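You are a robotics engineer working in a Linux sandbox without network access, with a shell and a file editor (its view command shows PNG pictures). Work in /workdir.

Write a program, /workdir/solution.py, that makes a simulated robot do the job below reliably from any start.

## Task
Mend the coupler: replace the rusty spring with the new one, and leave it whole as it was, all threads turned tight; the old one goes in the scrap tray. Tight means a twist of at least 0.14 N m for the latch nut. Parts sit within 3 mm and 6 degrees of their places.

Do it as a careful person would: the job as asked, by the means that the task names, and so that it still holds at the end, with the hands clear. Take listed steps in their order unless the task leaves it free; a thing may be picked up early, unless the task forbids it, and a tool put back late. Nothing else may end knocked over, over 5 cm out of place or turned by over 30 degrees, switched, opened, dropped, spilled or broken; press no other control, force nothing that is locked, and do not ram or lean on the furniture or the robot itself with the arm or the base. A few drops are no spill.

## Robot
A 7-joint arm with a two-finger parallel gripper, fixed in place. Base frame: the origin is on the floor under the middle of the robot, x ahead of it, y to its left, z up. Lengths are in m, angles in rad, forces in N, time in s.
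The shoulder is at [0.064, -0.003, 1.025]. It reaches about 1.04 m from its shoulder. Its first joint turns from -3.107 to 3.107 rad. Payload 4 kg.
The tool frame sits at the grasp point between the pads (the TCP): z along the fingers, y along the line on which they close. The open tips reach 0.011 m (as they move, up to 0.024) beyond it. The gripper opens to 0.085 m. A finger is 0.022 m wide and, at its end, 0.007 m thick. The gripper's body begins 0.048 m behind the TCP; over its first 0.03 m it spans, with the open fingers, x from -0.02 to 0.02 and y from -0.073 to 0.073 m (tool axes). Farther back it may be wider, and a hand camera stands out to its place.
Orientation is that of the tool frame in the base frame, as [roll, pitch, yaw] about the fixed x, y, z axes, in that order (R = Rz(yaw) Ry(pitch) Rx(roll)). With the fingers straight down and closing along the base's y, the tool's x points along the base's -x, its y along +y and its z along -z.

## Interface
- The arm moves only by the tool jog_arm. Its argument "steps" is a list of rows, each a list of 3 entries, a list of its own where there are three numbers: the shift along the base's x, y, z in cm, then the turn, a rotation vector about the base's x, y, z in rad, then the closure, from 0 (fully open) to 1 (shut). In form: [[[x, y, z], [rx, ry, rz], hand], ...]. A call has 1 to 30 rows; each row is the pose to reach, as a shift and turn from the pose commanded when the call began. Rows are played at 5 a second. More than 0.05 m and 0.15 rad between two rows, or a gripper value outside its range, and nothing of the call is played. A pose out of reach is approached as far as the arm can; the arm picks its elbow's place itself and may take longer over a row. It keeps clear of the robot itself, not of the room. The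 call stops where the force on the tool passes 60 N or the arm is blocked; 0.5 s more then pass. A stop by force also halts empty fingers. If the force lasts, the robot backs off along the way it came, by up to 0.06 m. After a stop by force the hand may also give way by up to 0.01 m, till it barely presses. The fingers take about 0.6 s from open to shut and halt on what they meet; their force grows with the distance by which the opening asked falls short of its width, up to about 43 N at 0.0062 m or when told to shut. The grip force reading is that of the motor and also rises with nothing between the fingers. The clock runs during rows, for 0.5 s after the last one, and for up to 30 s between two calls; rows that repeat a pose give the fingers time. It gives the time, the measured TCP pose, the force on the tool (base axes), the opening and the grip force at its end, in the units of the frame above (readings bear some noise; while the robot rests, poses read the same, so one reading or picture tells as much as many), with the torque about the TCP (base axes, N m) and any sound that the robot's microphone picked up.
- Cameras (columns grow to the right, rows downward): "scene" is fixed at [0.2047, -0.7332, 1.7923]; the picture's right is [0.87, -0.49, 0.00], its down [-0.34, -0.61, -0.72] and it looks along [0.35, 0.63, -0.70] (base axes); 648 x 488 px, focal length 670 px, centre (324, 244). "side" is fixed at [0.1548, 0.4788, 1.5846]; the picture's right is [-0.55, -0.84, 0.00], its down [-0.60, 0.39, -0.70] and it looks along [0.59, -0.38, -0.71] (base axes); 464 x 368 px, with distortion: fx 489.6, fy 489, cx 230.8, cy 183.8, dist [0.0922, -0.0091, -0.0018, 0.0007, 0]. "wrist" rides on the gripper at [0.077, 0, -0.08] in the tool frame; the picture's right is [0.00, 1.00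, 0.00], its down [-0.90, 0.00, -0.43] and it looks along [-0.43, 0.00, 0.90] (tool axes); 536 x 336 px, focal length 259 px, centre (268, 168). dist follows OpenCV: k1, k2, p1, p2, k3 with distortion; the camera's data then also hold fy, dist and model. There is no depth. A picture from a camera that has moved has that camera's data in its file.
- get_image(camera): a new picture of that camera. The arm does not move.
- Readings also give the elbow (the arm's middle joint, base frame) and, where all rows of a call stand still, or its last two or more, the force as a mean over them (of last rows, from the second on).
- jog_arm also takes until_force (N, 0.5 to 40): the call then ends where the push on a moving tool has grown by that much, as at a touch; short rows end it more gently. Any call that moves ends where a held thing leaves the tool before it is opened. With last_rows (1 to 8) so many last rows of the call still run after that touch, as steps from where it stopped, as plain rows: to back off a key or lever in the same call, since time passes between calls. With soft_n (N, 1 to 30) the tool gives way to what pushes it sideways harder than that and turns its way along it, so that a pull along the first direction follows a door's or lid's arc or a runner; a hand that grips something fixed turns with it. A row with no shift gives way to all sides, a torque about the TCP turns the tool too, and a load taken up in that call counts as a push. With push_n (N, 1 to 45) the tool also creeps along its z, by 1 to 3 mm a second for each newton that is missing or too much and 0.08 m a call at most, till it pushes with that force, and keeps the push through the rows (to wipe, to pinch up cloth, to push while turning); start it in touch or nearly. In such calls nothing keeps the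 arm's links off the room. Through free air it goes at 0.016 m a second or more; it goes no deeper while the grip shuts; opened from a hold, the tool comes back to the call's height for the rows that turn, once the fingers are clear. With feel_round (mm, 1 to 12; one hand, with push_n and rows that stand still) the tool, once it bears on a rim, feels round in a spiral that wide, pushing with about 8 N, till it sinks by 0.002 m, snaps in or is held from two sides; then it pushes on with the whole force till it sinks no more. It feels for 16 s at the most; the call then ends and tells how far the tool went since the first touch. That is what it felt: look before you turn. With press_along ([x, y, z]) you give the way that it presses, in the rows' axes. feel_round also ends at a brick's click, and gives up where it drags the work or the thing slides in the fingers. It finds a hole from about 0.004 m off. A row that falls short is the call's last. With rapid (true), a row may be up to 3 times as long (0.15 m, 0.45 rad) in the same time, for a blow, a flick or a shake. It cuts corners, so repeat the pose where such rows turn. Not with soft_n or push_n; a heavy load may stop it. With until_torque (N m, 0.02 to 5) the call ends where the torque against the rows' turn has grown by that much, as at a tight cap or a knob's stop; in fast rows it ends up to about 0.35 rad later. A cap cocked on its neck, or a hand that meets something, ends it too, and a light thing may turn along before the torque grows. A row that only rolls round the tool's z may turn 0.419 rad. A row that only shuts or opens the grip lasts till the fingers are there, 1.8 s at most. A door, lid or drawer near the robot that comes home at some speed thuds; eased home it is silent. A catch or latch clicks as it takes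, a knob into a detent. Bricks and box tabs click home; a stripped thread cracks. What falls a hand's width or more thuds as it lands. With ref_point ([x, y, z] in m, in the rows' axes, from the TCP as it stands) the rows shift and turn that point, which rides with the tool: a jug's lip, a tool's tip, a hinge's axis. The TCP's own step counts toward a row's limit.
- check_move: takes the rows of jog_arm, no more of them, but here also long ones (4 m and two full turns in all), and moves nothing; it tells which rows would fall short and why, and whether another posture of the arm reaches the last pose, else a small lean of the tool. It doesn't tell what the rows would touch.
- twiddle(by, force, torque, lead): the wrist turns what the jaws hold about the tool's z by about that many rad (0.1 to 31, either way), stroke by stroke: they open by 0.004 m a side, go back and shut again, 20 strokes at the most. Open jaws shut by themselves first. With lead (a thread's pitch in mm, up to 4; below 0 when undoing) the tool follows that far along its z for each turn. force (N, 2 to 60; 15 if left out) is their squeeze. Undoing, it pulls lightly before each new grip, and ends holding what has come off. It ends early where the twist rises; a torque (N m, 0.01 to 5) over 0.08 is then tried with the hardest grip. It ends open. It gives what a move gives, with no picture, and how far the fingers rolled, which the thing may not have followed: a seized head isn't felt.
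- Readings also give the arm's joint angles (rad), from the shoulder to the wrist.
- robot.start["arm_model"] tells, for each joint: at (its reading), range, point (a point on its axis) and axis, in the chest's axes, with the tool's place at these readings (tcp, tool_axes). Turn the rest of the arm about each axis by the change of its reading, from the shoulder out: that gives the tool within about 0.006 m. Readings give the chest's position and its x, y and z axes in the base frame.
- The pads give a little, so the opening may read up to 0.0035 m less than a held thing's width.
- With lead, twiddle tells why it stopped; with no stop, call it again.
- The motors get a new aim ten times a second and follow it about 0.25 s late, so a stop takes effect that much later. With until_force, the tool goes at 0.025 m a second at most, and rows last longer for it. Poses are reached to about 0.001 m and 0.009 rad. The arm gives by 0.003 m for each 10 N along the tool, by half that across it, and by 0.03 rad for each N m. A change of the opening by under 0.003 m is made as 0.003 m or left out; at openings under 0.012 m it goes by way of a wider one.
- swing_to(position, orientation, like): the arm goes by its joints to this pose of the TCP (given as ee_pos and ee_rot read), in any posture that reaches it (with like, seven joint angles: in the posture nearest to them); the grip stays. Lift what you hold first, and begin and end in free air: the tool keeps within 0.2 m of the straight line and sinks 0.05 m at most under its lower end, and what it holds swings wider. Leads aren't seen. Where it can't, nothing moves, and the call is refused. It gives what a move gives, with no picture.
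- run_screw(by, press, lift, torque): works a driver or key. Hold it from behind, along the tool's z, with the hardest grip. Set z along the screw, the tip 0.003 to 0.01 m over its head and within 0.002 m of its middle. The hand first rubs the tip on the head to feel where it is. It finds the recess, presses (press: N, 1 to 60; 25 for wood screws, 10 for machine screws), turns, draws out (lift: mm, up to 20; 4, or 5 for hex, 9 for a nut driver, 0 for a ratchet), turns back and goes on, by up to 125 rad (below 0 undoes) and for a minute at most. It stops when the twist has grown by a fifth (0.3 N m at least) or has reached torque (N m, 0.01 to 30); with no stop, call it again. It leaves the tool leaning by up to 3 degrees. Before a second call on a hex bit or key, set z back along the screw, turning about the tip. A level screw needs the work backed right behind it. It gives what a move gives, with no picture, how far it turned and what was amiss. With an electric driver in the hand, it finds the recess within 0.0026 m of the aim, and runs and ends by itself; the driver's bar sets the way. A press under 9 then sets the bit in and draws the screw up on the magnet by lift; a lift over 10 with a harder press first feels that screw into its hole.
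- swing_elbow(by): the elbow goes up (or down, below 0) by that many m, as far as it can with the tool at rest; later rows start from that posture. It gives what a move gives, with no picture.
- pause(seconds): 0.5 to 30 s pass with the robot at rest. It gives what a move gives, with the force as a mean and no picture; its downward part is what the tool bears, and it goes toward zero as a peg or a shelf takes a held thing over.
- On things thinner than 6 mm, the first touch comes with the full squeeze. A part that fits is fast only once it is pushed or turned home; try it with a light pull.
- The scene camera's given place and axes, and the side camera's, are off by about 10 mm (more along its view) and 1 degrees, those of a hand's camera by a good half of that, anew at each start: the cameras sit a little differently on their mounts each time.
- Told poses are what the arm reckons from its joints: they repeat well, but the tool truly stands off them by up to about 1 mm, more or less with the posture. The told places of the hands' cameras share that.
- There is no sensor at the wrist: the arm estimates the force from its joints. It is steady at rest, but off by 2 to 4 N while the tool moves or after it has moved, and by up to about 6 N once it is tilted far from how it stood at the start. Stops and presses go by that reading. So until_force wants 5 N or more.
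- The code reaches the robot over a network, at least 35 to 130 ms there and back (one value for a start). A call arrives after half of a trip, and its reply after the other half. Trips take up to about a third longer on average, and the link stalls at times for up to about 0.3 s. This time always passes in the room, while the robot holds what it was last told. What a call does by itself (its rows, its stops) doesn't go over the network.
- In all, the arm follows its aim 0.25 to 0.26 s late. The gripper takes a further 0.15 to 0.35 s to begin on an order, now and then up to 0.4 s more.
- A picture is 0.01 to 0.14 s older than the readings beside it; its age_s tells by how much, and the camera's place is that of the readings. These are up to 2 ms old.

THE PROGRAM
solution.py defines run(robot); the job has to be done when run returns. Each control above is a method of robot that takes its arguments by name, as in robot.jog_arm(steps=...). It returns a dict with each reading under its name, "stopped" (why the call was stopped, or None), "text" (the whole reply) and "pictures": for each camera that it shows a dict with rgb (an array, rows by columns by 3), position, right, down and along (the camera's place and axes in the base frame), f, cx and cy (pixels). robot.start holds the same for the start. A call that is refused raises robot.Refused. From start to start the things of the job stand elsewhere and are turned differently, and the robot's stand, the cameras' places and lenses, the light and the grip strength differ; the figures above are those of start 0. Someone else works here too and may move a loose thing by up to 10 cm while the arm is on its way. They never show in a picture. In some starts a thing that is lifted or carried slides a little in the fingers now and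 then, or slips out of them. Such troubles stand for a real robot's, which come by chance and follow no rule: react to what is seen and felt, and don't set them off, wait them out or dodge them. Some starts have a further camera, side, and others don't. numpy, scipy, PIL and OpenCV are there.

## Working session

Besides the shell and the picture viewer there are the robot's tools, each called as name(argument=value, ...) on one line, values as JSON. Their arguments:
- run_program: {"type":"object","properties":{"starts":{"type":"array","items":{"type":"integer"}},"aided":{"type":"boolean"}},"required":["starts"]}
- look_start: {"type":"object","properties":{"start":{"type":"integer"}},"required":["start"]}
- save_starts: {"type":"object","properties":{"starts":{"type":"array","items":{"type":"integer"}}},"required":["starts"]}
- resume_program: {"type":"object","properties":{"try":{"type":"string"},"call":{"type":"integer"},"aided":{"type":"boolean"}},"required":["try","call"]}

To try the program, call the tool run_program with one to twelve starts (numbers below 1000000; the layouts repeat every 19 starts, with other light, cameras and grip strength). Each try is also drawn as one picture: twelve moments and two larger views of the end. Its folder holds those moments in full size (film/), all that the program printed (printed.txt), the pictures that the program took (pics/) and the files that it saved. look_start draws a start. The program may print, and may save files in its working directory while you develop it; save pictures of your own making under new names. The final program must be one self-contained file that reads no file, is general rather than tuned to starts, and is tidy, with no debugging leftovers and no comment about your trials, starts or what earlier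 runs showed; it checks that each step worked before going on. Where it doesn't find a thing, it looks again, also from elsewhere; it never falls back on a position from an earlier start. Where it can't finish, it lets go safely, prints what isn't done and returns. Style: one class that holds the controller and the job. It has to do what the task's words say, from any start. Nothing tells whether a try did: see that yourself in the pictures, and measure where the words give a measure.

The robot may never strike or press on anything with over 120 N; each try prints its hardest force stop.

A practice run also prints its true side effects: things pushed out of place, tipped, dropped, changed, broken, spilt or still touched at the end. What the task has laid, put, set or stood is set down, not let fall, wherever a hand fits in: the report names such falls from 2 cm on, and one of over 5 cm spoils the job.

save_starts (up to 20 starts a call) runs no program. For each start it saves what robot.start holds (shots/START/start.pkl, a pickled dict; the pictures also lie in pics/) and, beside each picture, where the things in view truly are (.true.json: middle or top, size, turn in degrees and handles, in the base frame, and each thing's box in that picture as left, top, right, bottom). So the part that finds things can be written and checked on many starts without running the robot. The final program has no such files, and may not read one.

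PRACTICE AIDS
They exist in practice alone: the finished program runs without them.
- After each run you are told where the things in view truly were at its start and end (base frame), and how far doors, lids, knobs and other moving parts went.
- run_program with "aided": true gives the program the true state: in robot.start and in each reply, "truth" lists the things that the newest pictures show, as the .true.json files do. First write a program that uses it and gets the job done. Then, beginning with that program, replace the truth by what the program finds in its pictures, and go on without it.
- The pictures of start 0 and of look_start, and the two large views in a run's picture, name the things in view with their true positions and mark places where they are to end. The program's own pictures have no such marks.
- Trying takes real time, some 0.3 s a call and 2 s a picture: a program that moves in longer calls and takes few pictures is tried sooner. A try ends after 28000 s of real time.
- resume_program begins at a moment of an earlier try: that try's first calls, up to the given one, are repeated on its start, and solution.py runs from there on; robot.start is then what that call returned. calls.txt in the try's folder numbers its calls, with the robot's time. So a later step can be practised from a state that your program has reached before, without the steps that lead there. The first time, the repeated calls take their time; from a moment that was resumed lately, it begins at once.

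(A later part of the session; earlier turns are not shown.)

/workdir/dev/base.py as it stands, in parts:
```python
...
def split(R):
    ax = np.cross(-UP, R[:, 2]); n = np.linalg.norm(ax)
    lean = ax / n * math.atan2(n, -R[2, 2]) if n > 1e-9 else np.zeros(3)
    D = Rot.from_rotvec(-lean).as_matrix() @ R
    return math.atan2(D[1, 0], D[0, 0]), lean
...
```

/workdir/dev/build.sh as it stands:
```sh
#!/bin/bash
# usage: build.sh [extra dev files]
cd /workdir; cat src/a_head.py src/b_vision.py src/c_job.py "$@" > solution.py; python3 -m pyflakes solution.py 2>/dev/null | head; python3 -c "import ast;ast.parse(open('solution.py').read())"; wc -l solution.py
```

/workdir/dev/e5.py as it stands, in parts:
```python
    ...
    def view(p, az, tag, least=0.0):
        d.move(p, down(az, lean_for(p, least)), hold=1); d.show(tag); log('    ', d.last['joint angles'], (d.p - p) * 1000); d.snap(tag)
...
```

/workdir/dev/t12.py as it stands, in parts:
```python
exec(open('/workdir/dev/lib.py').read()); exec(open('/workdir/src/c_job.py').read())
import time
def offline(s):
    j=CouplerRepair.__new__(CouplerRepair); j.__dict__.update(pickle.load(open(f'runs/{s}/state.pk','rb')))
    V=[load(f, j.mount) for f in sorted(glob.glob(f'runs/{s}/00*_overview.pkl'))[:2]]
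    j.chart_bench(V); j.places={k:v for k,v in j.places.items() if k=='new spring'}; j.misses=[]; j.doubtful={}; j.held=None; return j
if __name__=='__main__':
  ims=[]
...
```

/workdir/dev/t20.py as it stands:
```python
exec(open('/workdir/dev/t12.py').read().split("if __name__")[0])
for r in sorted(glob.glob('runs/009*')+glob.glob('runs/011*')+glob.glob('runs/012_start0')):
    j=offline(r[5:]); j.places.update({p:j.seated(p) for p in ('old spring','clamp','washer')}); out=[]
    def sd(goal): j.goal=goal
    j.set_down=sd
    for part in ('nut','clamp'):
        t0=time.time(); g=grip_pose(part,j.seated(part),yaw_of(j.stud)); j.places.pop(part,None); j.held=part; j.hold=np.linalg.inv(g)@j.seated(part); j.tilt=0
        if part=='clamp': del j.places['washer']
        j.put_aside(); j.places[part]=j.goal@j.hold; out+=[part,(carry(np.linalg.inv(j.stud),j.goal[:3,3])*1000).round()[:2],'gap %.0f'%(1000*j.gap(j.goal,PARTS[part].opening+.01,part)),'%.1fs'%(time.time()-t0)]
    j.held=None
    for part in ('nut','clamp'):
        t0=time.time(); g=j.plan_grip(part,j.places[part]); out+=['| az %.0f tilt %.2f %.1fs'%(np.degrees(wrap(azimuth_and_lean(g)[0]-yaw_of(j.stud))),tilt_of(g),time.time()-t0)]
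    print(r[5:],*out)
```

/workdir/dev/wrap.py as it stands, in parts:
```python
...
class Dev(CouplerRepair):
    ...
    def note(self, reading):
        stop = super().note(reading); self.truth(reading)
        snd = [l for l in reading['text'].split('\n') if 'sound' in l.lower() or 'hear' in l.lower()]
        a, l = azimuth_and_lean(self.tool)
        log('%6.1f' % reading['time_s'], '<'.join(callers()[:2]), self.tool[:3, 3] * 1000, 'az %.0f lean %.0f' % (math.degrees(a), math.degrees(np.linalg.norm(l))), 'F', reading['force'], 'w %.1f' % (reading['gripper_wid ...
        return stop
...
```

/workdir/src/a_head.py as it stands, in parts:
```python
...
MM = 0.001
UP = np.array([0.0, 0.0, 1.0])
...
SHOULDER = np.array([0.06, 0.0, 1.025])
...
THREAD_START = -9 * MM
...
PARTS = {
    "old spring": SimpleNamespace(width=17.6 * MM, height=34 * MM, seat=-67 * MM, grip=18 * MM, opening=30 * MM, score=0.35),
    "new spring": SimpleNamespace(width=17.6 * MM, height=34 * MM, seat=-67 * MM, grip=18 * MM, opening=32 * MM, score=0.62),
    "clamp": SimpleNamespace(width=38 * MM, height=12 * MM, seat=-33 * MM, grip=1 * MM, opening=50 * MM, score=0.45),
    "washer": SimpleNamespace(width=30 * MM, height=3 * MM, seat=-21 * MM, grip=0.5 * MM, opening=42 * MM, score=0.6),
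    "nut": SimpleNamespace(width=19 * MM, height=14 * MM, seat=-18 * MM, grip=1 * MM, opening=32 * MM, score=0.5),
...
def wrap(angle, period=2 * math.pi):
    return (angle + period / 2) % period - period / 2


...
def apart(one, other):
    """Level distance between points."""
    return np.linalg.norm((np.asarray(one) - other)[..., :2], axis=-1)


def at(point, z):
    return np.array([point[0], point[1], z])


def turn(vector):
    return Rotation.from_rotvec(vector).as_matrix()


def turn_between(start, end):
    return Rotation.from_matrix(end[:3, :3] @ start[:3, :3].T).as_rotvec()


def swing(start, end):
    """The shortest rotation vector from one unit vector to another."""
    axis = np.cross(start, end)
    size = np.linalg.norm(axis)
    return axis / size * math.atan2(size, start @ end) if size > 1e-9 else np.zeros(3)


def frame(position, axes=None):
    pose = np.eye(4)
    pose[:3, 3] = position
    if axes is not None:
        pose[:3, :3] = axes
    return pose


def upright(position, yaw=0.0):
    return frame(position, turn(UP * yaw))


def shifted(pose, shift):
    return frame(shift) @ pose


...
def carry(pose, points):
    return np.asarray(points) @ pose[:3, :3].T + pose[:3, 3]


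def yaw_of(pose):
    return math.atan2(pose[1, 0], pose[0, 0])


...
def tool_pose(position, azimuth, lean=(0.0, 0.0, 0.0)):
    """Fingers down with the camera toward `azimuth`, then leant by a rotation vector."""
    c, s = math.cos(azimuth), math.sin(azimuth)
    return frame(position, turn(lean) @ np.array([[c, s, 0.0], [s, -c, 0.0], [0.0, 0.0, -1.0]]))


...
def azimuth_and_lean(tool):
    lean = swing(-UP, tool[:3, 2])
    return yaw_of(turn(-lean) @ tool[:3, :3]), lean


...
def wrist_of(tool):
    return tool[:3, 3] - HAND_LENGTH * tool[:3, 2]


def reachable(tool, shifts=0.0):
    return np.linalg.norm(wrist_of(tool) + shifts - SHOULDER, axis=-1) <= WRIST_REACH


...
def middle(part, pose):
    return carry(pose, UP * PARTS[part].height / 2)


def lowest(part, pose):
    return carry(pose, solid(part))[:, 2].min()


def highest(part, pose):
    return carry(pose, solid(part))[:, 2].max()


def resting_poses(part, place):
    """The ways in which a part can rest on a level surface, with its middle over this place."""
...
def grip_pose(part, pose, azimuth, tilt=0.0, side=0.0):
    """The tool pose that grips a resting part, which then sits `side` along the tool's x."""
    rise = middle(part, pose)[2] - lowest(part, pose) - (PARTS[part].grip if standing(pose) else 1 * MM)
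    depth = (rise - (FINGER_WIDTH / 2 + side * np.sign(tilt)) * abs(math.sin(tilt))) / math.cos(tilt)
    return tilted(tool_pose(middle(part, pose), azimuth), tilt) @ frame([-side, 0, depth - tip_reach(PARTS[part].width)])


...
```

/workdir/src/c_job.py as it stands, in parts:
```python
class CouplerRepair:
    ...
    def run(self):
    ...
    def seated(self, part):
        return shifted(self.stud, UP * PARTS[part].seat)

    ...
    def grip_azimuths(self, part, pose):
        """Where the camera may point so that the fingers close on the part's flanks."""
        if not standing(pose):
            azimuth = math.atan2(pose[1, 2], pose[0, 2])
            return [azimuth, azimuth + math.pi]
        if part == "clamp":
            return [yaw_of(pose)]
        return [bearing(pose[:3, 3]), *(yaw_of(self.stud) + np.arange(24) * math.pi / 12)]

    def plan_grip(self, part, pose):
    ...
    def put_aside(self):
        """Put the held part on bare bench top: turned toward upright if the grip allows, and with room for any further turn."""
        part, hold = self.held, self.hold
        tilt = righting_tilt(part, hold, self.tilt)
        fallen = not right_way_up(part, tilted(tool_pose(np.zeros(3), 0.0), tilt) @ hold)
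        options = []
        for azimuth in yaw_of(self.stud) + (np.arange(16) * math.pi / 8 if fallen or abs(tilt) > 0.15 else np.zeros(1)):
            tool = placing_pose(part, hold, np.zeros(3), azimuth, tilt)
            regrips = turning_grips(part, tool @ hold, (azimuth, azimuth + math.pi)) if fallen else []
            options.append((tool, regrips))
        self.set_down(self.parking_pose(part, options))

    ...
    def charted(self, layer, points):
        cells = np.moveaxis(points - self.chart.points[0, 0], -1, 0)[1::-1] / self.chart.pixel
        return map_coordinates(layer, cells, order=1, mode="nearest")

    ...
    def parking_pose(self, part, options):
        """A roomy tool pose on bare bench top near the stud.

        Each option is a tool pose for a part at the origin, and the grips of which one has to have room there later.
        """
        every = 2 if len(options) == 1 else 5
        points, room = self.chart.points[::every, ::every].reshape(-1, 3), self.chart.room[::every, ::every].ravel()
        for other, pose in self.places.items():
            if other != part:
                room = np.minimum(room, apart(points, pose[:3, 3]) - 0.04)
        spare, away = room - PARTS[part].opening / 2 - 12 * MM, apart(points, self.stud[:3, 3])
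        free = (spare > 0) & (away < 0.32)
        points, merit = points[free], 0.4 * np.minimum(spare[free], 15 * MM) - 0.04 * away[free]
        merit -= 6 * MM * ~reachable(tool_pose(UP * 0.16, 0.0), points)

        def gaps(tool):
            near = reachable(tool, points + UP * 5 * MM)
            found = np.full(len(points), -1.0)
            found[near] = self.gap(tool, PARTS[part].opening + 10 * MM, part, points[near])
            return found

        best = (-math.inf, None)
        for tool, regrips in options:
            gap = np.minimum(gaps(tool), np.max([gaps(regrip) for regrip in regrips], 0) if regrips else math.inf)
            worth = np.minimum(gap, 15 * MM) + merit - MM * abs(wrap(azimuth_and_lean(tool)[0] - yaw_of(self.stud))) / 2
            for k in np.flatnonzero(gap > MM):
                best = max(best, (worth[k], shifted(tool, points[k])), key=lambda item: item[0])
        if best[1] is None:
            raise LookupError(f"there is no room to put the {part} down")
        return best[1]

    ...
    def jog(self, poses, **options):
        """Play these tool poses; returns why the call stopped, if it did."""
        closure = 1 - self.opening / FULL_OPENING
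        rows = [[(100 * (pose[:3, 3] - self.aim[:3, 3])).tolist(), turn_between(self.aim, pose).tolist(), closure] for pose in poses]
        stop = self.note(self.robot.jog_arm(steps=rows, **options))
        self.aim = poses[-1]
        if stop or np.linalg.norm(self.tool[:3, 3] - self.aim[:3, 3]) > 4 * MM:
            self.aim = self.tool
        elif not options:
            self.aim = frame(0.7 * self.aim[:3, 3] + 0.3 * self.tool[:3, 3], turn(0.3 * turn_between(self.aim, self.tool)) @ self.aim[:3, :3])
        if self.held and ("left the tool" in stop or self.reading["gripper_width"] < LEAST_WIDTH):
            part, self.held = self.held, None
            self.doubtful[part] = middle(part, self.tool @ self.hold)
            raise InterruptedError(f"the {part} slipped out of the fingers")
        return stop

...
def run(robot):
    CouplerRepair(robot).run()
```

View /workdir/v/a.png

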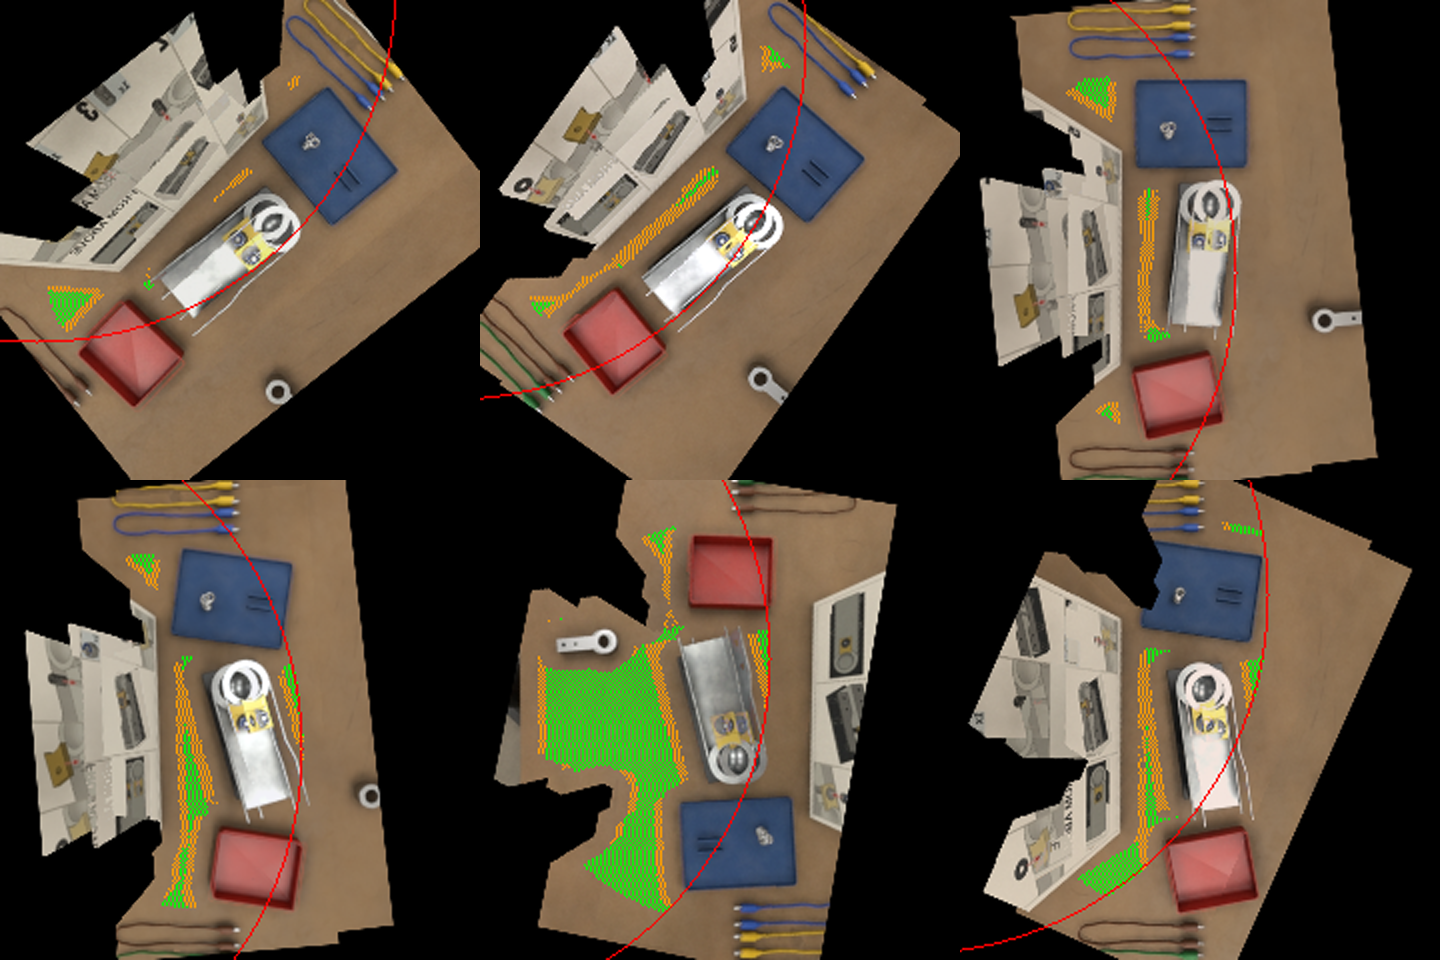

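```bash
cd /workdir && python3 - <<'EOF'
s=open('src/c_job.py').read()
def cut(s,a,b,new):
    i=s.index(a); k=s.index(b,i); return s[:i]+new+s[k:]
def rep(s,a,b):
    assert s.count(a)==1,(s.count(a),a); return s.replace(a,b)
s=rep(s,"for azimuth in yaw_of(self.stud) + (np.arange(16) * math.pi / 8 if fallen or abs(tilt) > 0.15 else np.zeros(1)):","for azimuth in yaw_of(self.stud) + np.array(sorted(range(-7, 9), key=abs)) * math.pi / 8:")
s=cut(s,"        every = 2 if len(options) == 1 else 5\n","        merit -= 6 * MM",'''        points, room = self.chart.points.reshape(-1, 3), self.chart.room.ravel()
        for pose in self.places.values():
            room = np.minimum(room, apart(points, pose[:3, 3]) - 0.04)
        spare, away = room - PARTS[part].opening / 2 - 12 * MM, apart(points, self.stud[:3, 3])
        free = (spare > 0) & (away < 0.4)
        points, merit = points[free], 0.4 * np.minimum(spare[free], 15 * MM) - 0.04 * away[free]
''')
s=cut(s,"        def gaps(tool):\n","        if best[1] is None:",'''        def gaps(tool, tried):
            return np.where(reachable(tool, tried + UP * 5 * MM), self.gap(tool, PARTS[part].opening + 10 * MM, part, tried), -1.0)

        best = (-math.inf, None)
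        for tool, regrips in options:
            chosen = np.flatnonzero(reachable(tool, points + UP * 5 * MM) & (self.charted(self.chart.depth, points + at(wrist_of(tool), 0)) < 0.1))
            chosen = chosen[::len(chosen) // 250 + 1]
            if len(chosen):
                gap = np.minimum(gaps(tool, points[chosen]), np.max([gaps(regrip, points[chosen]) for regrip in regrips], 0) if regrips else math.inf)
                worth = np.minimum(gap, 15 * MM) + merit[chosen] - MM * abs(wrap(azimuth_and_lean(tool)[0] - yaw_of(self.stud)))
                worth[gap < MM] = -math.inf
                best = max(best, (worth.max(), shifted(tool, points[chosen[np.argmax(worth)]])), key=lambda item: item[0])
            if best[0] > 10 * MM:
                break
''')
open('src/c_job.py','w').write(s)
EOF
python3 dev/t20.py; sed -i 's/j.places.pop(.new spring.,None)$/j.places.pop("new spring",None)/' dev/t12.py; python3 dev/t12.py
```

```text
009_start38 nut [ -40. -125.] gap 22 0.3s clamp [  96. -125.] gap 16 0.3s | az 0 tilt 0.00 0.3s | az 0 tilt 0.00 0.0s
009_start39 nut [119. 124.] gap 14 0.3s clamp [211. 121.] gap 23 1.0s | az 0 tilt 0.00 0.3s | az -45 tilt 0.00 0.0s
009_start42 nut [-16. 118.] gap 15 0.3s clamp [ 141. -128.] gap 17 0.2s | az 0 tilt 0.00 0.3s | az 0 tilt 0.00 0.0s
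009_start44 nut [ -46. -123.] gap 20 0.3s clamp [  46. -111.] gap 17 1.4s | az 0 tilt 0.00 0.2s | az -68 tilt 0.00 0.0s
011_start38 nut [  -9. -117.] gap 15 0.3s clamp [ 109. -130.] gap 21 0.3s | az 0 tilt 0.00 0.3s | az 0 tilt 0.00 0.0s
011_start44 nut [   7. -119.] gap 15 0.3s clamp [ -79. -124.] gap 15 0.2s | az 0 tilt 0.00 0.2s | az 0 tilt 0.00 0.0s
011_start58 nut [143. 125.] gap 14 0.3s clamp [-18. -95.] gap 20 1.8s | az 0 tilt 0.00 0.3s | az -90 tilt 0.00 0.0s
011_start59 nut [  0. 117.] gap 15 0.3s clamp [169. 120.] gap 13 0.5s | az 0 tilt 0.00 0.3s | az -23 tilt 0.00 0.0s
011_start60 nut [195.  54.] gap 15 0.3s clamp [-77.  98.] gap 14 1.5s | az 0 tilt 0.00 0.3s | az -90 tilt 0.00 0.0s
011_start62 nut [ -8. 120.] gap 16 0.3s clamp [84. 98.] gap 16 1.9s | az 0 tilt 0.00 0.4s | az 90 tilt 0.00 0.0s
011_start65 nut [-13. 118.] gap 15 0.3s clamp [196.  74.] gap 11 3.1s | az 0 tilt 0.00 0.3s | az 0 tilt 0.00 0.0s
011_start68 nut [  7. 123.] gap 16 0.3s clamp [106. 126.] gap 17 0.2s | az 0 tilt 0.00 0.3s | az 0 tilt 0.00 0.0s
012_start0 nut [  -7. -121.] gap 19 0.3s clamp [  98. -132.] gap 23 0.3s | az 0 tilt 0.00 0.3s | az 0 tilt 0.00 0.0s
38 grip az -30 tilt -0.20 gap 26 True 0.1s
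   new spring pick tilt -0.42 -> 1.00 [  41.39 -138.15  -98.87] az 0 up -0.99 0.2s
  --
   nut pick tilt -0.30 -> -0.30 [   5.61 -126.18 -106.03] az 0 up 0.00 1.0s
   nut pick tilt 0.80 -> -0.62 [ -26.44 -129.76 -103.92] az 0 up 0.99 0.2s
  --
   nut pick tilt -0.42 -> 1.00 [  43.26 -145.93 -103.6 ] az 0 up -0.15 1.2s
   nut pick tilt -0.42 -> 1.00 [  21.94 -142.82 -101.52] az 0 up 0.99 0.2s
  --
39 grip az 0 tilt 0.00 gap 48 True 0.2s
   new spring pick tilt -0.42 -> 1.00 [  21.5  -174.13  -98.87] az -22 up -0.99 3.1s
   new spring pick tilt 0.20 -> 0.20 [  32.27  113.69 -100.  ] az 0 up -1.00 0.3s
  --
   nut pick tilt 0.00 -> 0.00 [ 207.43  123.93 -106.03] az 0 up 0.00 1.2s
   nut pick tilt -0.42 -> 1.00 [   4.6  -175.67 -101.25] az -22 up 0.99 3.1s
   nut pick tilt 0.20 -> 0.20 [ 122.41  121.88 -110.  ] az 0 up 1.00 0.3s
  --
   nut pick tilt -0.42 -> 1.00 [ 312.94  244.27 -103.6 ] az 90 up -0.15 12.8s
   nut pick tilt -0.42 -> 1.00 [   4.6  -175.67 -101.35] az -22 up 0.99 2.5s
   nut pick tilt 0.20 -> 0.20 [ 122.41  121.88 -110.  ] az 0 up 1.00 0.3s
  --
42 grip az 0 tilt -0.10 gap 34 True 0.1s
   new spring pick tilt -0.42 -> 1.00 [  15.14 -142.14  -98.87] az -180 up -0.99 2.5s
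   new spring pick tilt -0.20 -> -0.20 [ -19.24  122.56 -100.  ] az 0 up -1.00 0.3s
  --
   nut pick tilt -0.10 -> -0.10 [ -76.52  122.32 -106.03] az 0 up 0.00 1.0s
   nut pick tilt -0.42 -> 1.00 [  -6.08 -145.86 -101.25] az -180 up 0.99 2.1s
   nut pick tilt -0.20 -> -0.20 [ -52.21  121.3  -110.  ] az 0 up 1.00 0.3s
  --Traceback (most recent call last):
  File "/workdir/dev/t12.py", line 21, in <module>
    try: j.put_aside()
         ~~~~~~~~~~~^^
  File "<string>", line 377, in put_aside
  File "<string>", line 641, in parking_pose
LookupError: there is no room to put the nut down
```

```bash
cd /workdir && python3 -m pyflakes --version; cat > dev/mock.py <<'EOF'
# Logic test: ideal arm, crude contacts, vision stubbed by the truth, random slips.
exec(open('/workdir/dev/t12.py').read().split("if __name__")[0])
import traceback
class Refused(Exception): pass
class Mock:
    Refused=Refused
    def __init__(s,j0,seed,p):
        s.rng=np.random.default_rng(seed); s.p=p; s.stud=j0.stud; s.bz=j0.bench_z; s.j0=j0
        s.P={k:j0.seated(k) for k in ('old spring','clamp','nut')}; s.P['new spring']=j0.places['new spring']; s.screwed=True
        s.tool=tool_pose(s.stud[:3,3]+UP*.2,0); s.w=.085; s.held=None; s.t=0; s.ev=[]; s.start=s.rep(); s.mingap=1
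    def rep(s,stop=None): return dict(ee_pos=s.tool[:3,3].copy(),ee_rot=Rotation.from_matrix(s.tool[:3,:3]).as_euler('xyz'),stopped=stop,gripper_width=s.w,**{'joint angles':[0]*7})
    def level(s,part,pose):
        x,y,_=carry(np.linalg.inv(s.stud),middle(part,pose))
        if math.hypot(x,y)<.003: return s.stud[2,3]+(THREAD_START if part=='nut' else PARTS[part].seat)
        if -.021<x<.15 and abs(y)<.033: return s.stud[2,3]-.067
        return s.bz
    def drop(s,wild):
        part,s.held=s.held,None; pose=s.tool@s.hold; c=middle(part,pose)
        if wild and (apart(c,s.stud[:3,3])>.003 or s.rng.random()<.3):
            x=s.rng.uniform(.02,.12); y=s.rng.choice([s.rng.uniform(-.02,.02),-.09,.09]); c=carry(s.stud,[x,y,0])
            R=resting_poses(part,c); pose=R[s.rng.integers(len(R))] if s.rng.random()<.5 else R[0]
            if part=='clamp': pose=upright(c,yaw_of(s.stud)+(s.rng.uniform(-3,3) if abs(y)>.05 else 0))
        else:
            z=pose[:3,2]; zz=np.sign(z[2])*UP if abs(z[2])>.7 else at(z,0)/np.linalg.norm(z[:2]); pose=frame(pose[:3,3],turn(swing(z,zz))@pose[:3,:3])
            if zz[2]<0 and 'spring' in part: pose=upright(middle(part,pose))
        s.P[part]=shifted(pose,UP*(s.level(part,pose)-lowest(part,pose)))
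        if wild: s.ev.append('SLIP %s %s up%.0f'%(part,(carry(np.linalg.inv(s.stud),middle(part,s.P[part]))*1000).round()[:2],s.P[part][2,2]))
    def jog_arm(s,steps,until_force=None,push_n=None):
        assert 1<=len(steps)<=30; T0=s.aim if hasattr(s,'aim') else s.tool; prev=T0; s.t+=.5
        for sh,r,c in steps:
            T=frame(T0[:3,3]+np.array(sh)/100,turn(r)@T0[:3,:3]); s.t+=.2
            assert np.linalg.norm(T[:3,3]-prev[:3,3])<=.05 and np.linalg.norm(turn_between(prev,T))<=.15 and 0<=c<=1,'row'
            assert np.linalg.norm(wrist_of(T)-SHOULDER)<.73,'reach'
            tips=carry(T,[0,0,.024]); o=(1-c)*.085
            if push_n:
                k=min(s.P,key=lambda k:apart(middle(k,s.P[k]),tips)); s.P[k]=shifted(s.P[k],T[:3,3]-prev[:3,3])
            if s.held and until_force:
                d=s.level(s.held,T@s.hold)-lowest(s.held,T@s.hold)
                if d>0: s.aim=s.tool=shifted(T,UP*d); return s.rep('force')
            if not s.held and until_force and o<.001 and any(apart(middle(k,p),tips)<.012 and tips[2]<highest(k,p) for k,p in s.P.items()): s.aim=s.tool=T; return s.rep('force')
            moved=np.linalg.norm(T[:3,3]-prev[:3,3]); prev=s.aim=s.tool=T
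            if s.held:
                if o>s.w+.002: s.drop(False); s.w=o
                elif moved>.005 and not until_force and s.rng.random()<s.p: s.drop(True); s.w=0; return s.rep('left the tool')
            else:
                near=[k for k,p in s.P.items() if np.linalg.norm(middle(k,p)-tips)<.02 and middle(k,p)[2]+PARTS[k].height/2>tips[2]]
                if o<.001 and s.w>.015 and near:
                    k=min(near,key=lambda k:np.linalg.norm(middle(k,s.P[k])-tips)); s.held=k; s.hold=np.linalg.inv(T)@s.P.pop(k); s.w=PARTS[k].width
                else: s.w=o
        return s.rep()
    def twiddle(s,by,**k):
        s.t+=200
        if 'nut' not in s.P or apart(s.P['nut'][:3,3],s.stud[:3,3])>.003: s.w=.017; return s.rep()
        s.P['nut']=shifted(s.stud,UP*(THREAD_START if by<0 else -.018)); s.screwed=by>0; s.w=.0189 if by<0 else .029
        s.aim=s.tool=shifted(s.tool,UP*.009*-np.sign(by)); return s.rep('it has come off' if by<0 else 'torque')
class J(CouplerRepair):
    def __init__(s,robot):
        s.__dict__.update(pickle.loads(pickle.dumps(robot.j0.__dict__))); s.robot=robot; s.troubles=(InterruptedError,LookupError,Refused); s.note(robot.start); s.aim=s.tool; s.opening=.085; s.tilt=0
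    def find_coupler(s): s.places.update({p:s.seated(p) for p in ('old spring','clamp','washer','nut')})
    def look(s): return SimpleNamespace(tool=s.tool)
    def measure_slide(s): return 0.
    def sight(s,view,part):
        p=s.robot.P.get(part); return [(1,p)] if p is not None and .005<apart(p[:3,3],s.stud[:3,3]) and apart(p[:3,3],view.tool[:3,3])<.15 else []
    def look_closely(s,part,pose): s.places[part]=s.robot.P[part]; return s.robot.P[part]
    def jog(s,poses,**o):
        s.robot.aim=s.aim
        for p in poses:
            g=s.gap(p,s.opening if not s.held else PARTS[s.held].width)
            if g<-.001 and apart(p[:3,3],s.stud[:3,3])>.006 and s.opening>0: s.robot.ev.append('GAP %.0f'%(g*1000)); break
        return super().jog(poses,**o)
def find_on_stud(view,part,seat):
    p=M.P.get('clamp' if part=='washer' else part)
    return (seat if part=='washer' else p) if p is not None and apart(p[:3,3],seat[:3,3])<.005 else None
def find_tray(view,z): return M.j0.tray
import io,contextlib
R=sorted(glob.glob('runs/009*')+glob.glob('runs/011*')+glob.glob('runs/012_start0')); J0={}
for seed in range(int(sys.argv[1]),int(sys.argv[2])):
    r=R[seed%len(R)][5:]; j0=J0.get(r) or J0.setdefault(r,offline(r))
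    if 'new spring' not in j0.places or j0.tray is None: continue
    M=Mock(j0,seed,float(sys.argv[3])); out=io.StringIO()
    try:
        with contextlib.redirect_stdout(out): J(M).run()
    except Exception: print(traceback.format_exc()[-900:])
    L=out.getvalue().strip().split('\n'); print(seed,r[4:],'t%.0f'%M.t,*M.ev,[l[19:] for l in L[:-1] if 'slipped' not in l],'OK' if 'mended' in L[-1] else L[-1][:80],flush=True)
EOF
timeout 550 python3 dev/mock.py 0 13 0
```

```text
0 start38 t507 [] OK
1 start39 t515 [] OK
Traceback (most recent call last):
  File "/workdir/dev/mock.py", line 82, in <module>
    with contextlib.redirect_stdout(out): J(M).run()
                                          ~~~~~~~~^^
  File "<string>", line 43, in run
  File "<string>", line 53, in persist
  File "<string>", line 121, in remove_nut
  File "<string>", line 174, in turn_nut
  File "<string>", line 737, in grip
  File "/workdir/dev/mock.py", line 70, in jog
    return super().jog(poses,**o)
           ~~~~~~~~~~~^^^^^^^^^^^
  File "<string>", line 668, in jog
  File "/workdir/dev/mock.py", line 33, in jog_arm
    assert np.linalg.norm(wrist_of(T)-SHOULDER)<.73,'reach'
           ^^^^^^^^^^^^^^^^^^^^^^^^^^^^^^^^^^^^^^^^
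AssertionError: reach

2 start42 t1 [] 
3 start44 t511 [] OK
4 start38 t507 [] OK
5 start44 t506 [] OK
6 start58 t510 [] OK
7 start59 t509 [] OK
Traceback (most recent call last):
  File "/workdir/dev/mock.py", line 82, in <module>
    with contextlib.redirect_stdout(out): J(M).run()
                                          ~~~~~~~~^^
  File "<string>", line 43, in run
  File "<string>", line 53, in persist
  File "<string>", line 121, in remove_nut
  File "<string>", line 174, in turn_nut
  File "<string>", line 737, in grip
  File "/workdir/dev/mock.py", line 70, in jog
    return super().jog(poses,**o)
           ~~~~~~~~~~~^^^^^^^^^^^
  File "<string>", line 668, in jog
  File "/workdir/dev/mock.py", line 33, in jog_arm
    assert np.linalg.norm(wrist_of(T)-SHOULDER)<.73,'reach'
           ^^^^^^^^^^^^^^^^^^^^^^^^^^^^^^^^^^^^^^^^
AssertionError: reach

8 start60 t1 [] 
Traceback (most recent call last):
  File "/workdir/dev/mock.py", line 82, in <module>
    with contextlib.redirect_stdout(out): J(M).run()
                                          ~~~~~~~~^^
  File "<string>", line 43, in run
  File "<string>", line 53, in persist
  File "<string>", line 121, in remove_nut
  File "<string>", line 174, in turn_nut
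  File "<string>", line 737, in grip
  File "/workdir/dev/mock.py", line 70, in jog
    return super().jog(poses,**o)
           ~~~~~~~~~~~^^^^^^^^^^^
  File "<string>", line 668, in jog
  File "/workdir/dev/mock.py", line 33, in jog_arm
    assert np.linalg.norm(wrist_of(T)-SHOULDER)<.73,'reach'
           ^^^^^^^^^^^^^^^^^^^^^^^^^^^^^^^^^^^^^^^^
AssertionError: reach

9 start62 t1 [] 
Traceback (most recent call last):
  File "/workdir/dev/mock.py", line 82, in <module>
    with contextlib.redirect_stdout(out): J(M).run()
                                          ~~~~~~~~^^
  File "<string>", line 43, in run
  File "<string>", line 53, in persist
  File "<string>", line 121, in remove_nut
  File "<string>", line 174, in turn_nut
  File "<string>", line 737, in grip
  File "/workdir/dev/mock.py", line 70, in jog
    return super().jog(poses,**o)
           ~~~~~~~~~~~^^^^^^^^^^^
  File "<string>", line 668, in jog
  File "/workdir/dev/mock.py", line 33, in jog_arm
    assert np.linalg.norm(wrist_of(T)-SHOULDER)<.73,'reach'
           ^^^^^^^^^^^^^^^^^^^^^^^^^^^^^^^^^^^^^^^^
AssertionError: reach

10 start65 t1 [] 
11 start68 t507 [] OK
12 start0 t507 [] OK
python3.13: No module named pyflakes
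```

```bash
cd /workdir && sed -i 's/s.tool=tool_pose(s.stud\[:3,3\]+UP\*.2,0)/s.tool=within_reach(tool_pose(s.stud[:3,3]+UP*.2,0))/' dev/mock.py && (timeout 280 python3 dev/mock.py 0 13 0.0 | grep -v "\] OK" & timeout 560 python3 dev/mock.py 13 45 0.02 | cut -c1-330; wait)
```

```text
13 start38 t552 SLIP nut [111.  90.] up1 SLIP clamp [62. -4.] up1 [] OK
14 start39 t545 SLIP clamp [35. 19.] up1 [] OK
15 start42 t515 SLIP clamp [0. 0.] up1 [] OK
16 start44 t526 SLIP old spring [115.  -5.] up1 [] OK
17 start38 t680 SLIP nut [45.  4.] up1 SLIP clamp [36. -2.] up1 SLIP old spring [51. 90.] up1 SLIP old spring [ 49. -90.] up1 SLIP old spring [50. -6.] up1 SLIP clamp [61. -1.] up1 SLIP clamp [84. -0.] up1 SLIP clamp [116.  90.] up1 [] OK
18 start44 t575 SLIP clamp [112. -15.] up1 SLIP old spring [ 39. -90.] up1 SLIP clamp [ 88. -18.] up1 SLIP clamp [85. -7.] up1 [] OK
19 start58 t568 SLIP clamp [78. -1.] up1 SLIP clamp [118.  90.] up1 [] OK
20 start59 t552 SLIP clamp [-0. -0.] up1 SLIP clamp [ 73. -90.] up1 [] OK
21 start60 t835 SLIP clamp [ 46. -90.] up1 SLIP old spring [39. 90.] up1 SLIP old spring [ 85. -90.] up0 SLIP old spring [ 21. -16.] up1 SLIP old spring [ 34. -90.] up0 SLIP old spring [48. 90.] up1 SLIP old spring [79.  4.] up1 SLIP old spring [90. 17.] up1 SLIP old spring [39. -3.] up1 SLIP new spring [ 21. -90.] up1 SLIP clam
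22 start62 t516 [] OK
23 start65 t373 SLIP clamp [85. 90.] up1 [] Stopped because the clamp could not be stood upright. Not done: fit the new spri
24 start68 t507 [] OK
25 start0 t597 SLIP nut [ 57. -90.] up1 SLIP old spring [ 30. -10.] up1 SLIP nut [22. 90.] up0 [] OK
26 start38 t537 SLIP clamp [42. 19.] up1 [] OK
27 start39 t556 SLIP nut [40. 90.] up0 SLIP old spring [0. 0.] up1 SLIP old spring [0. 0.] up1 SLIP nut [85. -9.] up1 [] OK
28 start42 t523 SLIP clamp [ 35. -90.] up1 [] OK
29 start44 t511 [] OK
30 start38 t507 [] OK
31 start44 t524 SLIP clamp [104.  90.] up1 [] OK
32 start58 t579 SLIP clamp [ 66. -90.] up1 SLIP clamp [99. 90.] up1 [] OK
33 start59 t657 SLIP clamp [-0. -0.] up1 SLIP clamp [ 74. -19.] up1 SLIP clamp [114. -90.] up1 SLIP clamp [ 75. -90.] up1 SLIP clamp [ 50. -90.] up1 [] OK
34 start60 t804 SLIP nut [ 0. -0.] up1 SLIP clamp [106.  90.] up1 SLIP old spring [0. 0.] up1 SLIP clamp [31. -4.] up1 SLIP clamp [ 96. -90.] up1 SLIP clamp [20. -9.] up1 SLIP clamp [106. -15.] up1 SLIP clamp [ 69. -90.] up1 SLIP nut [ 75. -90.] up-1 [] Stopped because there is no room to put the nut down. Not done: fit and tigh
35 start62 t549 SLIP nut [65. 16.] up1 SLIP clamp [23. 90.] up1 [] OK
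36 start65 t661 SLIP clamp [91. 17.] up1 SLIP nut [24. 90.] up1 SLIP nut [58.  2.] up1 SLIP nut [60. 90.] up0 SLIP nut [106.  90.] up1 [] OK
37 start68 t529 SLIP clamp [ 53. -19.] up1 SLIP old spring [0. 0.] up1 [] OK
38 start0 t578 SLIP nut [70. 90.] up0 SLIP nut [93. 15.] up0 [] OK
39 start38 t547 SLIP clamp [50. 90.] up1 [] OK
40 start39 t515 [] OK
41 start42 t507 [] OK
42 start44 t531 SLIP old spring [ 99. -90.] up1 [] OK
43 start38 t549 SLIP clamp [0. 0.] up1 SLIP new spring [104.  90.] up1 SLIP new spring [ 60. -90.] up1 [] OK
44 start44 t514 SLIP clamp [0. 0.] up1 [] OK
```

```bash
cd /workdir && python3 - <<'EOF'
s=open('src/c_job.py').read()
def rep(s,a,b):
    assert s.count(a)==1,(s.count(a),a); return s.replace(a,b)
s=rep(s,'''            options.append((tool, regrips))
''','''            if part == "clamp":
                regrips = [grip_pose(part, tool @ hold, yaw_of(tool @ hold))]
            options.append((tool, regrips))
''')
open('src/c_job.py','w').write(s)
EOF
timeout 200 python3 dev/mock.py 23 24 0.02 | cut -c1-300; dev/build.sh dev/wrap.py
```

```text
23 start65 t527 SLIP clamp [85. 90.] up1 [] OK
1532 solution.py
```

run_program(starts=[38,44,2,3], aided=true)

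```text
start 38: the program ran to its end; ended at 588 s after 139 calls; force stops 0; side effects: none; picture: runs/013_start38/film.png
truly, at the start (base frame, m): ball coupler middle [0.675, 0.102, 0.798], turned -104.0 degrees; new spring middle [0.755, 0.335, 0.761], turned -93.0 degrees; ball clamp middle [0.682, 0.131, 0.83], turned -104.0 degrees; latch washer middle [0.68, 0.122, 0.837], turned -104.0 degrees; latch nut middle [0.68, 0.122, 0.846], turned -104.0 degrees; rusty spring middle [0.68, 0.122, 0.807], turned -104.0 degrees; scrap top [0.696, -0.165, 0.744], turned -88.0 degrees
truly, at the end (base frame, m): ball coupler middle [0.675, 0.102, 0.798], turned -103.0 degrees; new spring middle [0.679, 0.121, 0.807], turned -65.0 degrees; ball clamp middle [0.683, 0.131, 0.83], turned -103.0 degrees; latch washer middle [0.68, 0.122, 0.837], turned -104.0 degrees; latch nut middle [0.68, 0.122, 0.846], turned 31.0 degrees; rusty spring middle [0.697, -0.165, 0.761], turned -103.0 degrees; scrap top [0.696, -0.165, 0.744], turned -88.0 degrees; coupler leaflet middle [0.954, 0.1, 0.873], turned -89.0 degrees; latch parts tray middle [0.711, 0.358, 0.746], turned -93.0 degrees; scrap tray middle [0.696, -0.165, 0.754], turned -88.0 degrees; leg eye middle [0.42, -0.03, 0.752], turned -95.0 degrees; blue bullet plug middle [0.727, 0.484, 0.746], turned 90.0 degrees
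Trying again, since the clamp stuck on the stud.
The coupler is mended and the rusty spring is in the scrap tray.

start 44: the program ran to its end; ended at 359 s after 126 calls; force stops 0; side effects: none; picture: runs/013_start44/film.png
truly, at the start (base frame, m): ball coupler middle [0.63, -0.086, 0.798], turned 73.0 degrees; new spring middle [0.597, -0.325, 0.761], turned 86.0 degrees; ball clamp middle [0.622, -0.114, 0.83], turned 73.0 degrees; latch washer middle [0.624, -0.105, 0.837], turned 73.0 degrees; latch nut middle [0.624, -0.105, 0.846], turned 73.0 degrees; rusty spring middle [0.624, -0.105, 0.807], turned 73.0 degrees; scrap top [0.675, 0.173, 0.744], turned 92.0 degrees; coupler leaflet middle [0.401, -0.075, 0.873], turned 89.0 degrees
truly, at the end (base frame, m): ball coupler middle [0.63, -0.086, 0.798], turned 73.0 degrees; new spring middle [0.597, -0.325, 0.761], turned 86.0 degrees; ball clamp middle [0.647, -0.108, 0.81], turned 73.0 degrees; latch washer middle [0.696, -0.095, 0.747], turned 147.0 degrees; latch nut middle [0.724, -0.194, 0.747], turned 45.0 degrees; rusty spring middle [0.623, -0.105, 0.807], turned 73.0 degrees; scrap top [0.675, 0.173, 0.744], turned 92.0 degrees; coupler leaflet middle [0.401, -0.075, 0.873], turned 89.0 degrees; latch parts tray middle [0.641, -0.348, 0.746], turned 86.0 degrees; scrap tray middle [0.675, 0.173, 0.754], turned 92.0 degrees; leg eye middle [0.93, 0.03, 0.752], turned 85.0 degrees; blue bullet plug middle [0.623, -0.484, 0.746], turned -90.0 degrees; brown bullet plug middle [0.623, 0.299, 0.746], turned -90.0 degrees; blue bullet plug middle [0.623, -0.516, 0.746], turned -90.0 degrees; blue test lead middle [0.496, -0.5, 0.742]
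Trying again, since the clamp slipped out of the fingers.
Trying again, since the fingers met something on the way to the old spring.
Trying again, since the fingers met something on the way to the old spring.
Trying again, since the fingers met something on the way to the old spring.
Trying again, since the fingers met something on the way to the old spring.
Trying again, since the fingers met something on the way to the old spring.
Trying again, since the fingers met something on the way to the old spring.
Trying again, since the fingers met something on the way to the old spring.
Trying again, since the fingers met something on the way to the old spring.
Stopped because the fingers met something on the way to the old spring. Not done: put the rusty spring in the scrap tray; fit the new spring, the clamp and the washer; fit and tighten the nut.

start 2: the program ran to its end; ended at 118 s after 99 calls; force stops 0; side effects: none; picture: runs/013_start2/film.png
truly, at the start (base frame, m): ball coupler middle [0.644, 0.268, 0.798], turned 82.0 degrees; new spring middle [0.595, 0.006, 0.761], turned 98.0 degrees; ball clamp middle [0.64, 0.238, 0.83], turned 82.0 degrees; latch washer middle [0.642, 0.248, 0.837], turned 82.0 degrees; latch nut middle [0.642, 0.248, 0.846], turned 82.0 degrees; rusty spring middle [0.642, 0.248, 0.807], turned 82.0 degrees; scrap top [0.659, 0.529, 0.744], turned 80.0 degrees; coupler leaflet middle [0.386, 0.254, 0.873], turned 90.0 degrees
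truly, at the end (base frame, m): ball coupler middle [0.644, 0.268, 0.798], turned 82.0 degrees; new spring middle [0.595, 0.006, 0.761], turned 98.0 degrees; ball clamp middle [0.64, 0.238, 0.83], turned 82.0 degrees; latch washer middle [0.642, 0.248, 0.837], turned 82.0 degrees; latch nut middle [0.642, 0.248, 0.846], turned 82.0 degrees; rusty spring middle [0.642, 0.248, 0.807], turned 82.0 degrees; scrap top [0.659, 0.529, 0.744], turned 80.0 degrees; coupler leaflet middle [0.386, 0.254, 0.873], turned 90.0 degrees; latch parts tray middle [0.642, -0.008, 0.746], turned 98.0 degrees; scrap tray middle [0.659, 0.529, 0.754], turned 80.0 degrees; leg eye middle [0.93, 0.38, 0.752], turned 85.0 degrees; blue bullet plug middle [0.623, -0.134, 0.746], turned -90.0 degrees; brown bullet plug middle [0.623, 0.649, 0.746], turned -90.0 degrees; blue bullet plug middle [0.623, -0.166, 0.746], turned -90.0 degrees
Trying again, since the latch was not seen from close by.
Trying again, since the latch was not seen from close by.
Trying again, since the latch was not seen from close by.
Trying again, since the latch was not seen from close by.
Trying again, since the latch was not seen from close by.
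Trying again, since the latch was not seen from close by.
Trying again, since the latch was not seen from close by.
Trying again, since the latch was not seen from close by.
Stopped because the latch was not seen from close by. Not done: find the coupler; take the nut off; take the clamp and washer off; put the rusty spring in the scrap tray; fit the new spring, the clamp and the washer; fit and tighten the nut.

start 3: the program ran to its end; ended at 604 s after 136 calls; force stops 0; side effects: none; picture: runs/013_start3/film.png
truly, at the start (base frame, m): ball coupler middle [0.451, 0.527, 0.798], turned 140.0 degrees; new spring middle [0.598, 0.324, 0.761], turned 140.0 degrees; ball clamp middle [0.474, 0.508, 0.83], turned 140.0 degrees; latch washer middle [0.466, 0.514, 0.837], turned 140.0 degrees; latch nut middle [0.466, 0.514, 0.846], turned 140.0 degrees; rusty spring middle [0.466, 0.514, 0.807], turned 140.0 degrees; scrap top [0.258, 0.724, 0.744], turned 134.0 degrees; coupler leaflet middle [0.306, 0.353, 0.873], turned 134.0 degrees
truly, at the end (base frame, m): ball coupler middle [0.451, 0.527, 0.798], turned 140.0 degrees; new spring middle [0.466, 0.515, 0.807], turned 140.0 degrees; ball clamp middle [0.474, 0.508, 0.83], turned 140.0 degrees; latch washer middle [0.467, 0.514, 0.837], turned 140.0 degrees; latch nut middle [0.466, 0.514, 0.846], turned 75.0 degrees; rusty spring middle [0.247, 0.687, 0.761], turned 140.0 degrees; scrap top [0.258, 0.724, 0.744], turned 134.0 degrees; coupler leaflet middle [0.306, 0.353, 0.873], turned 134.0 degrees; latch parts tray middle [0.642, 0.345, 0.746], turned 140.0 degrees; scrap tray middle [0.258, 0.724, 0.754], turned 134.0 degrees; leg eye middle [0.566, 0.821, 0.752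], turned 130.0 degrees; blue bullet plug middle [0.712, 0.24, 0.746], turned -45.0 degrees
Trying again, since the clamp stuck on the stud.
The coupler is mended and the rusty spring is in the scrap tray.
```

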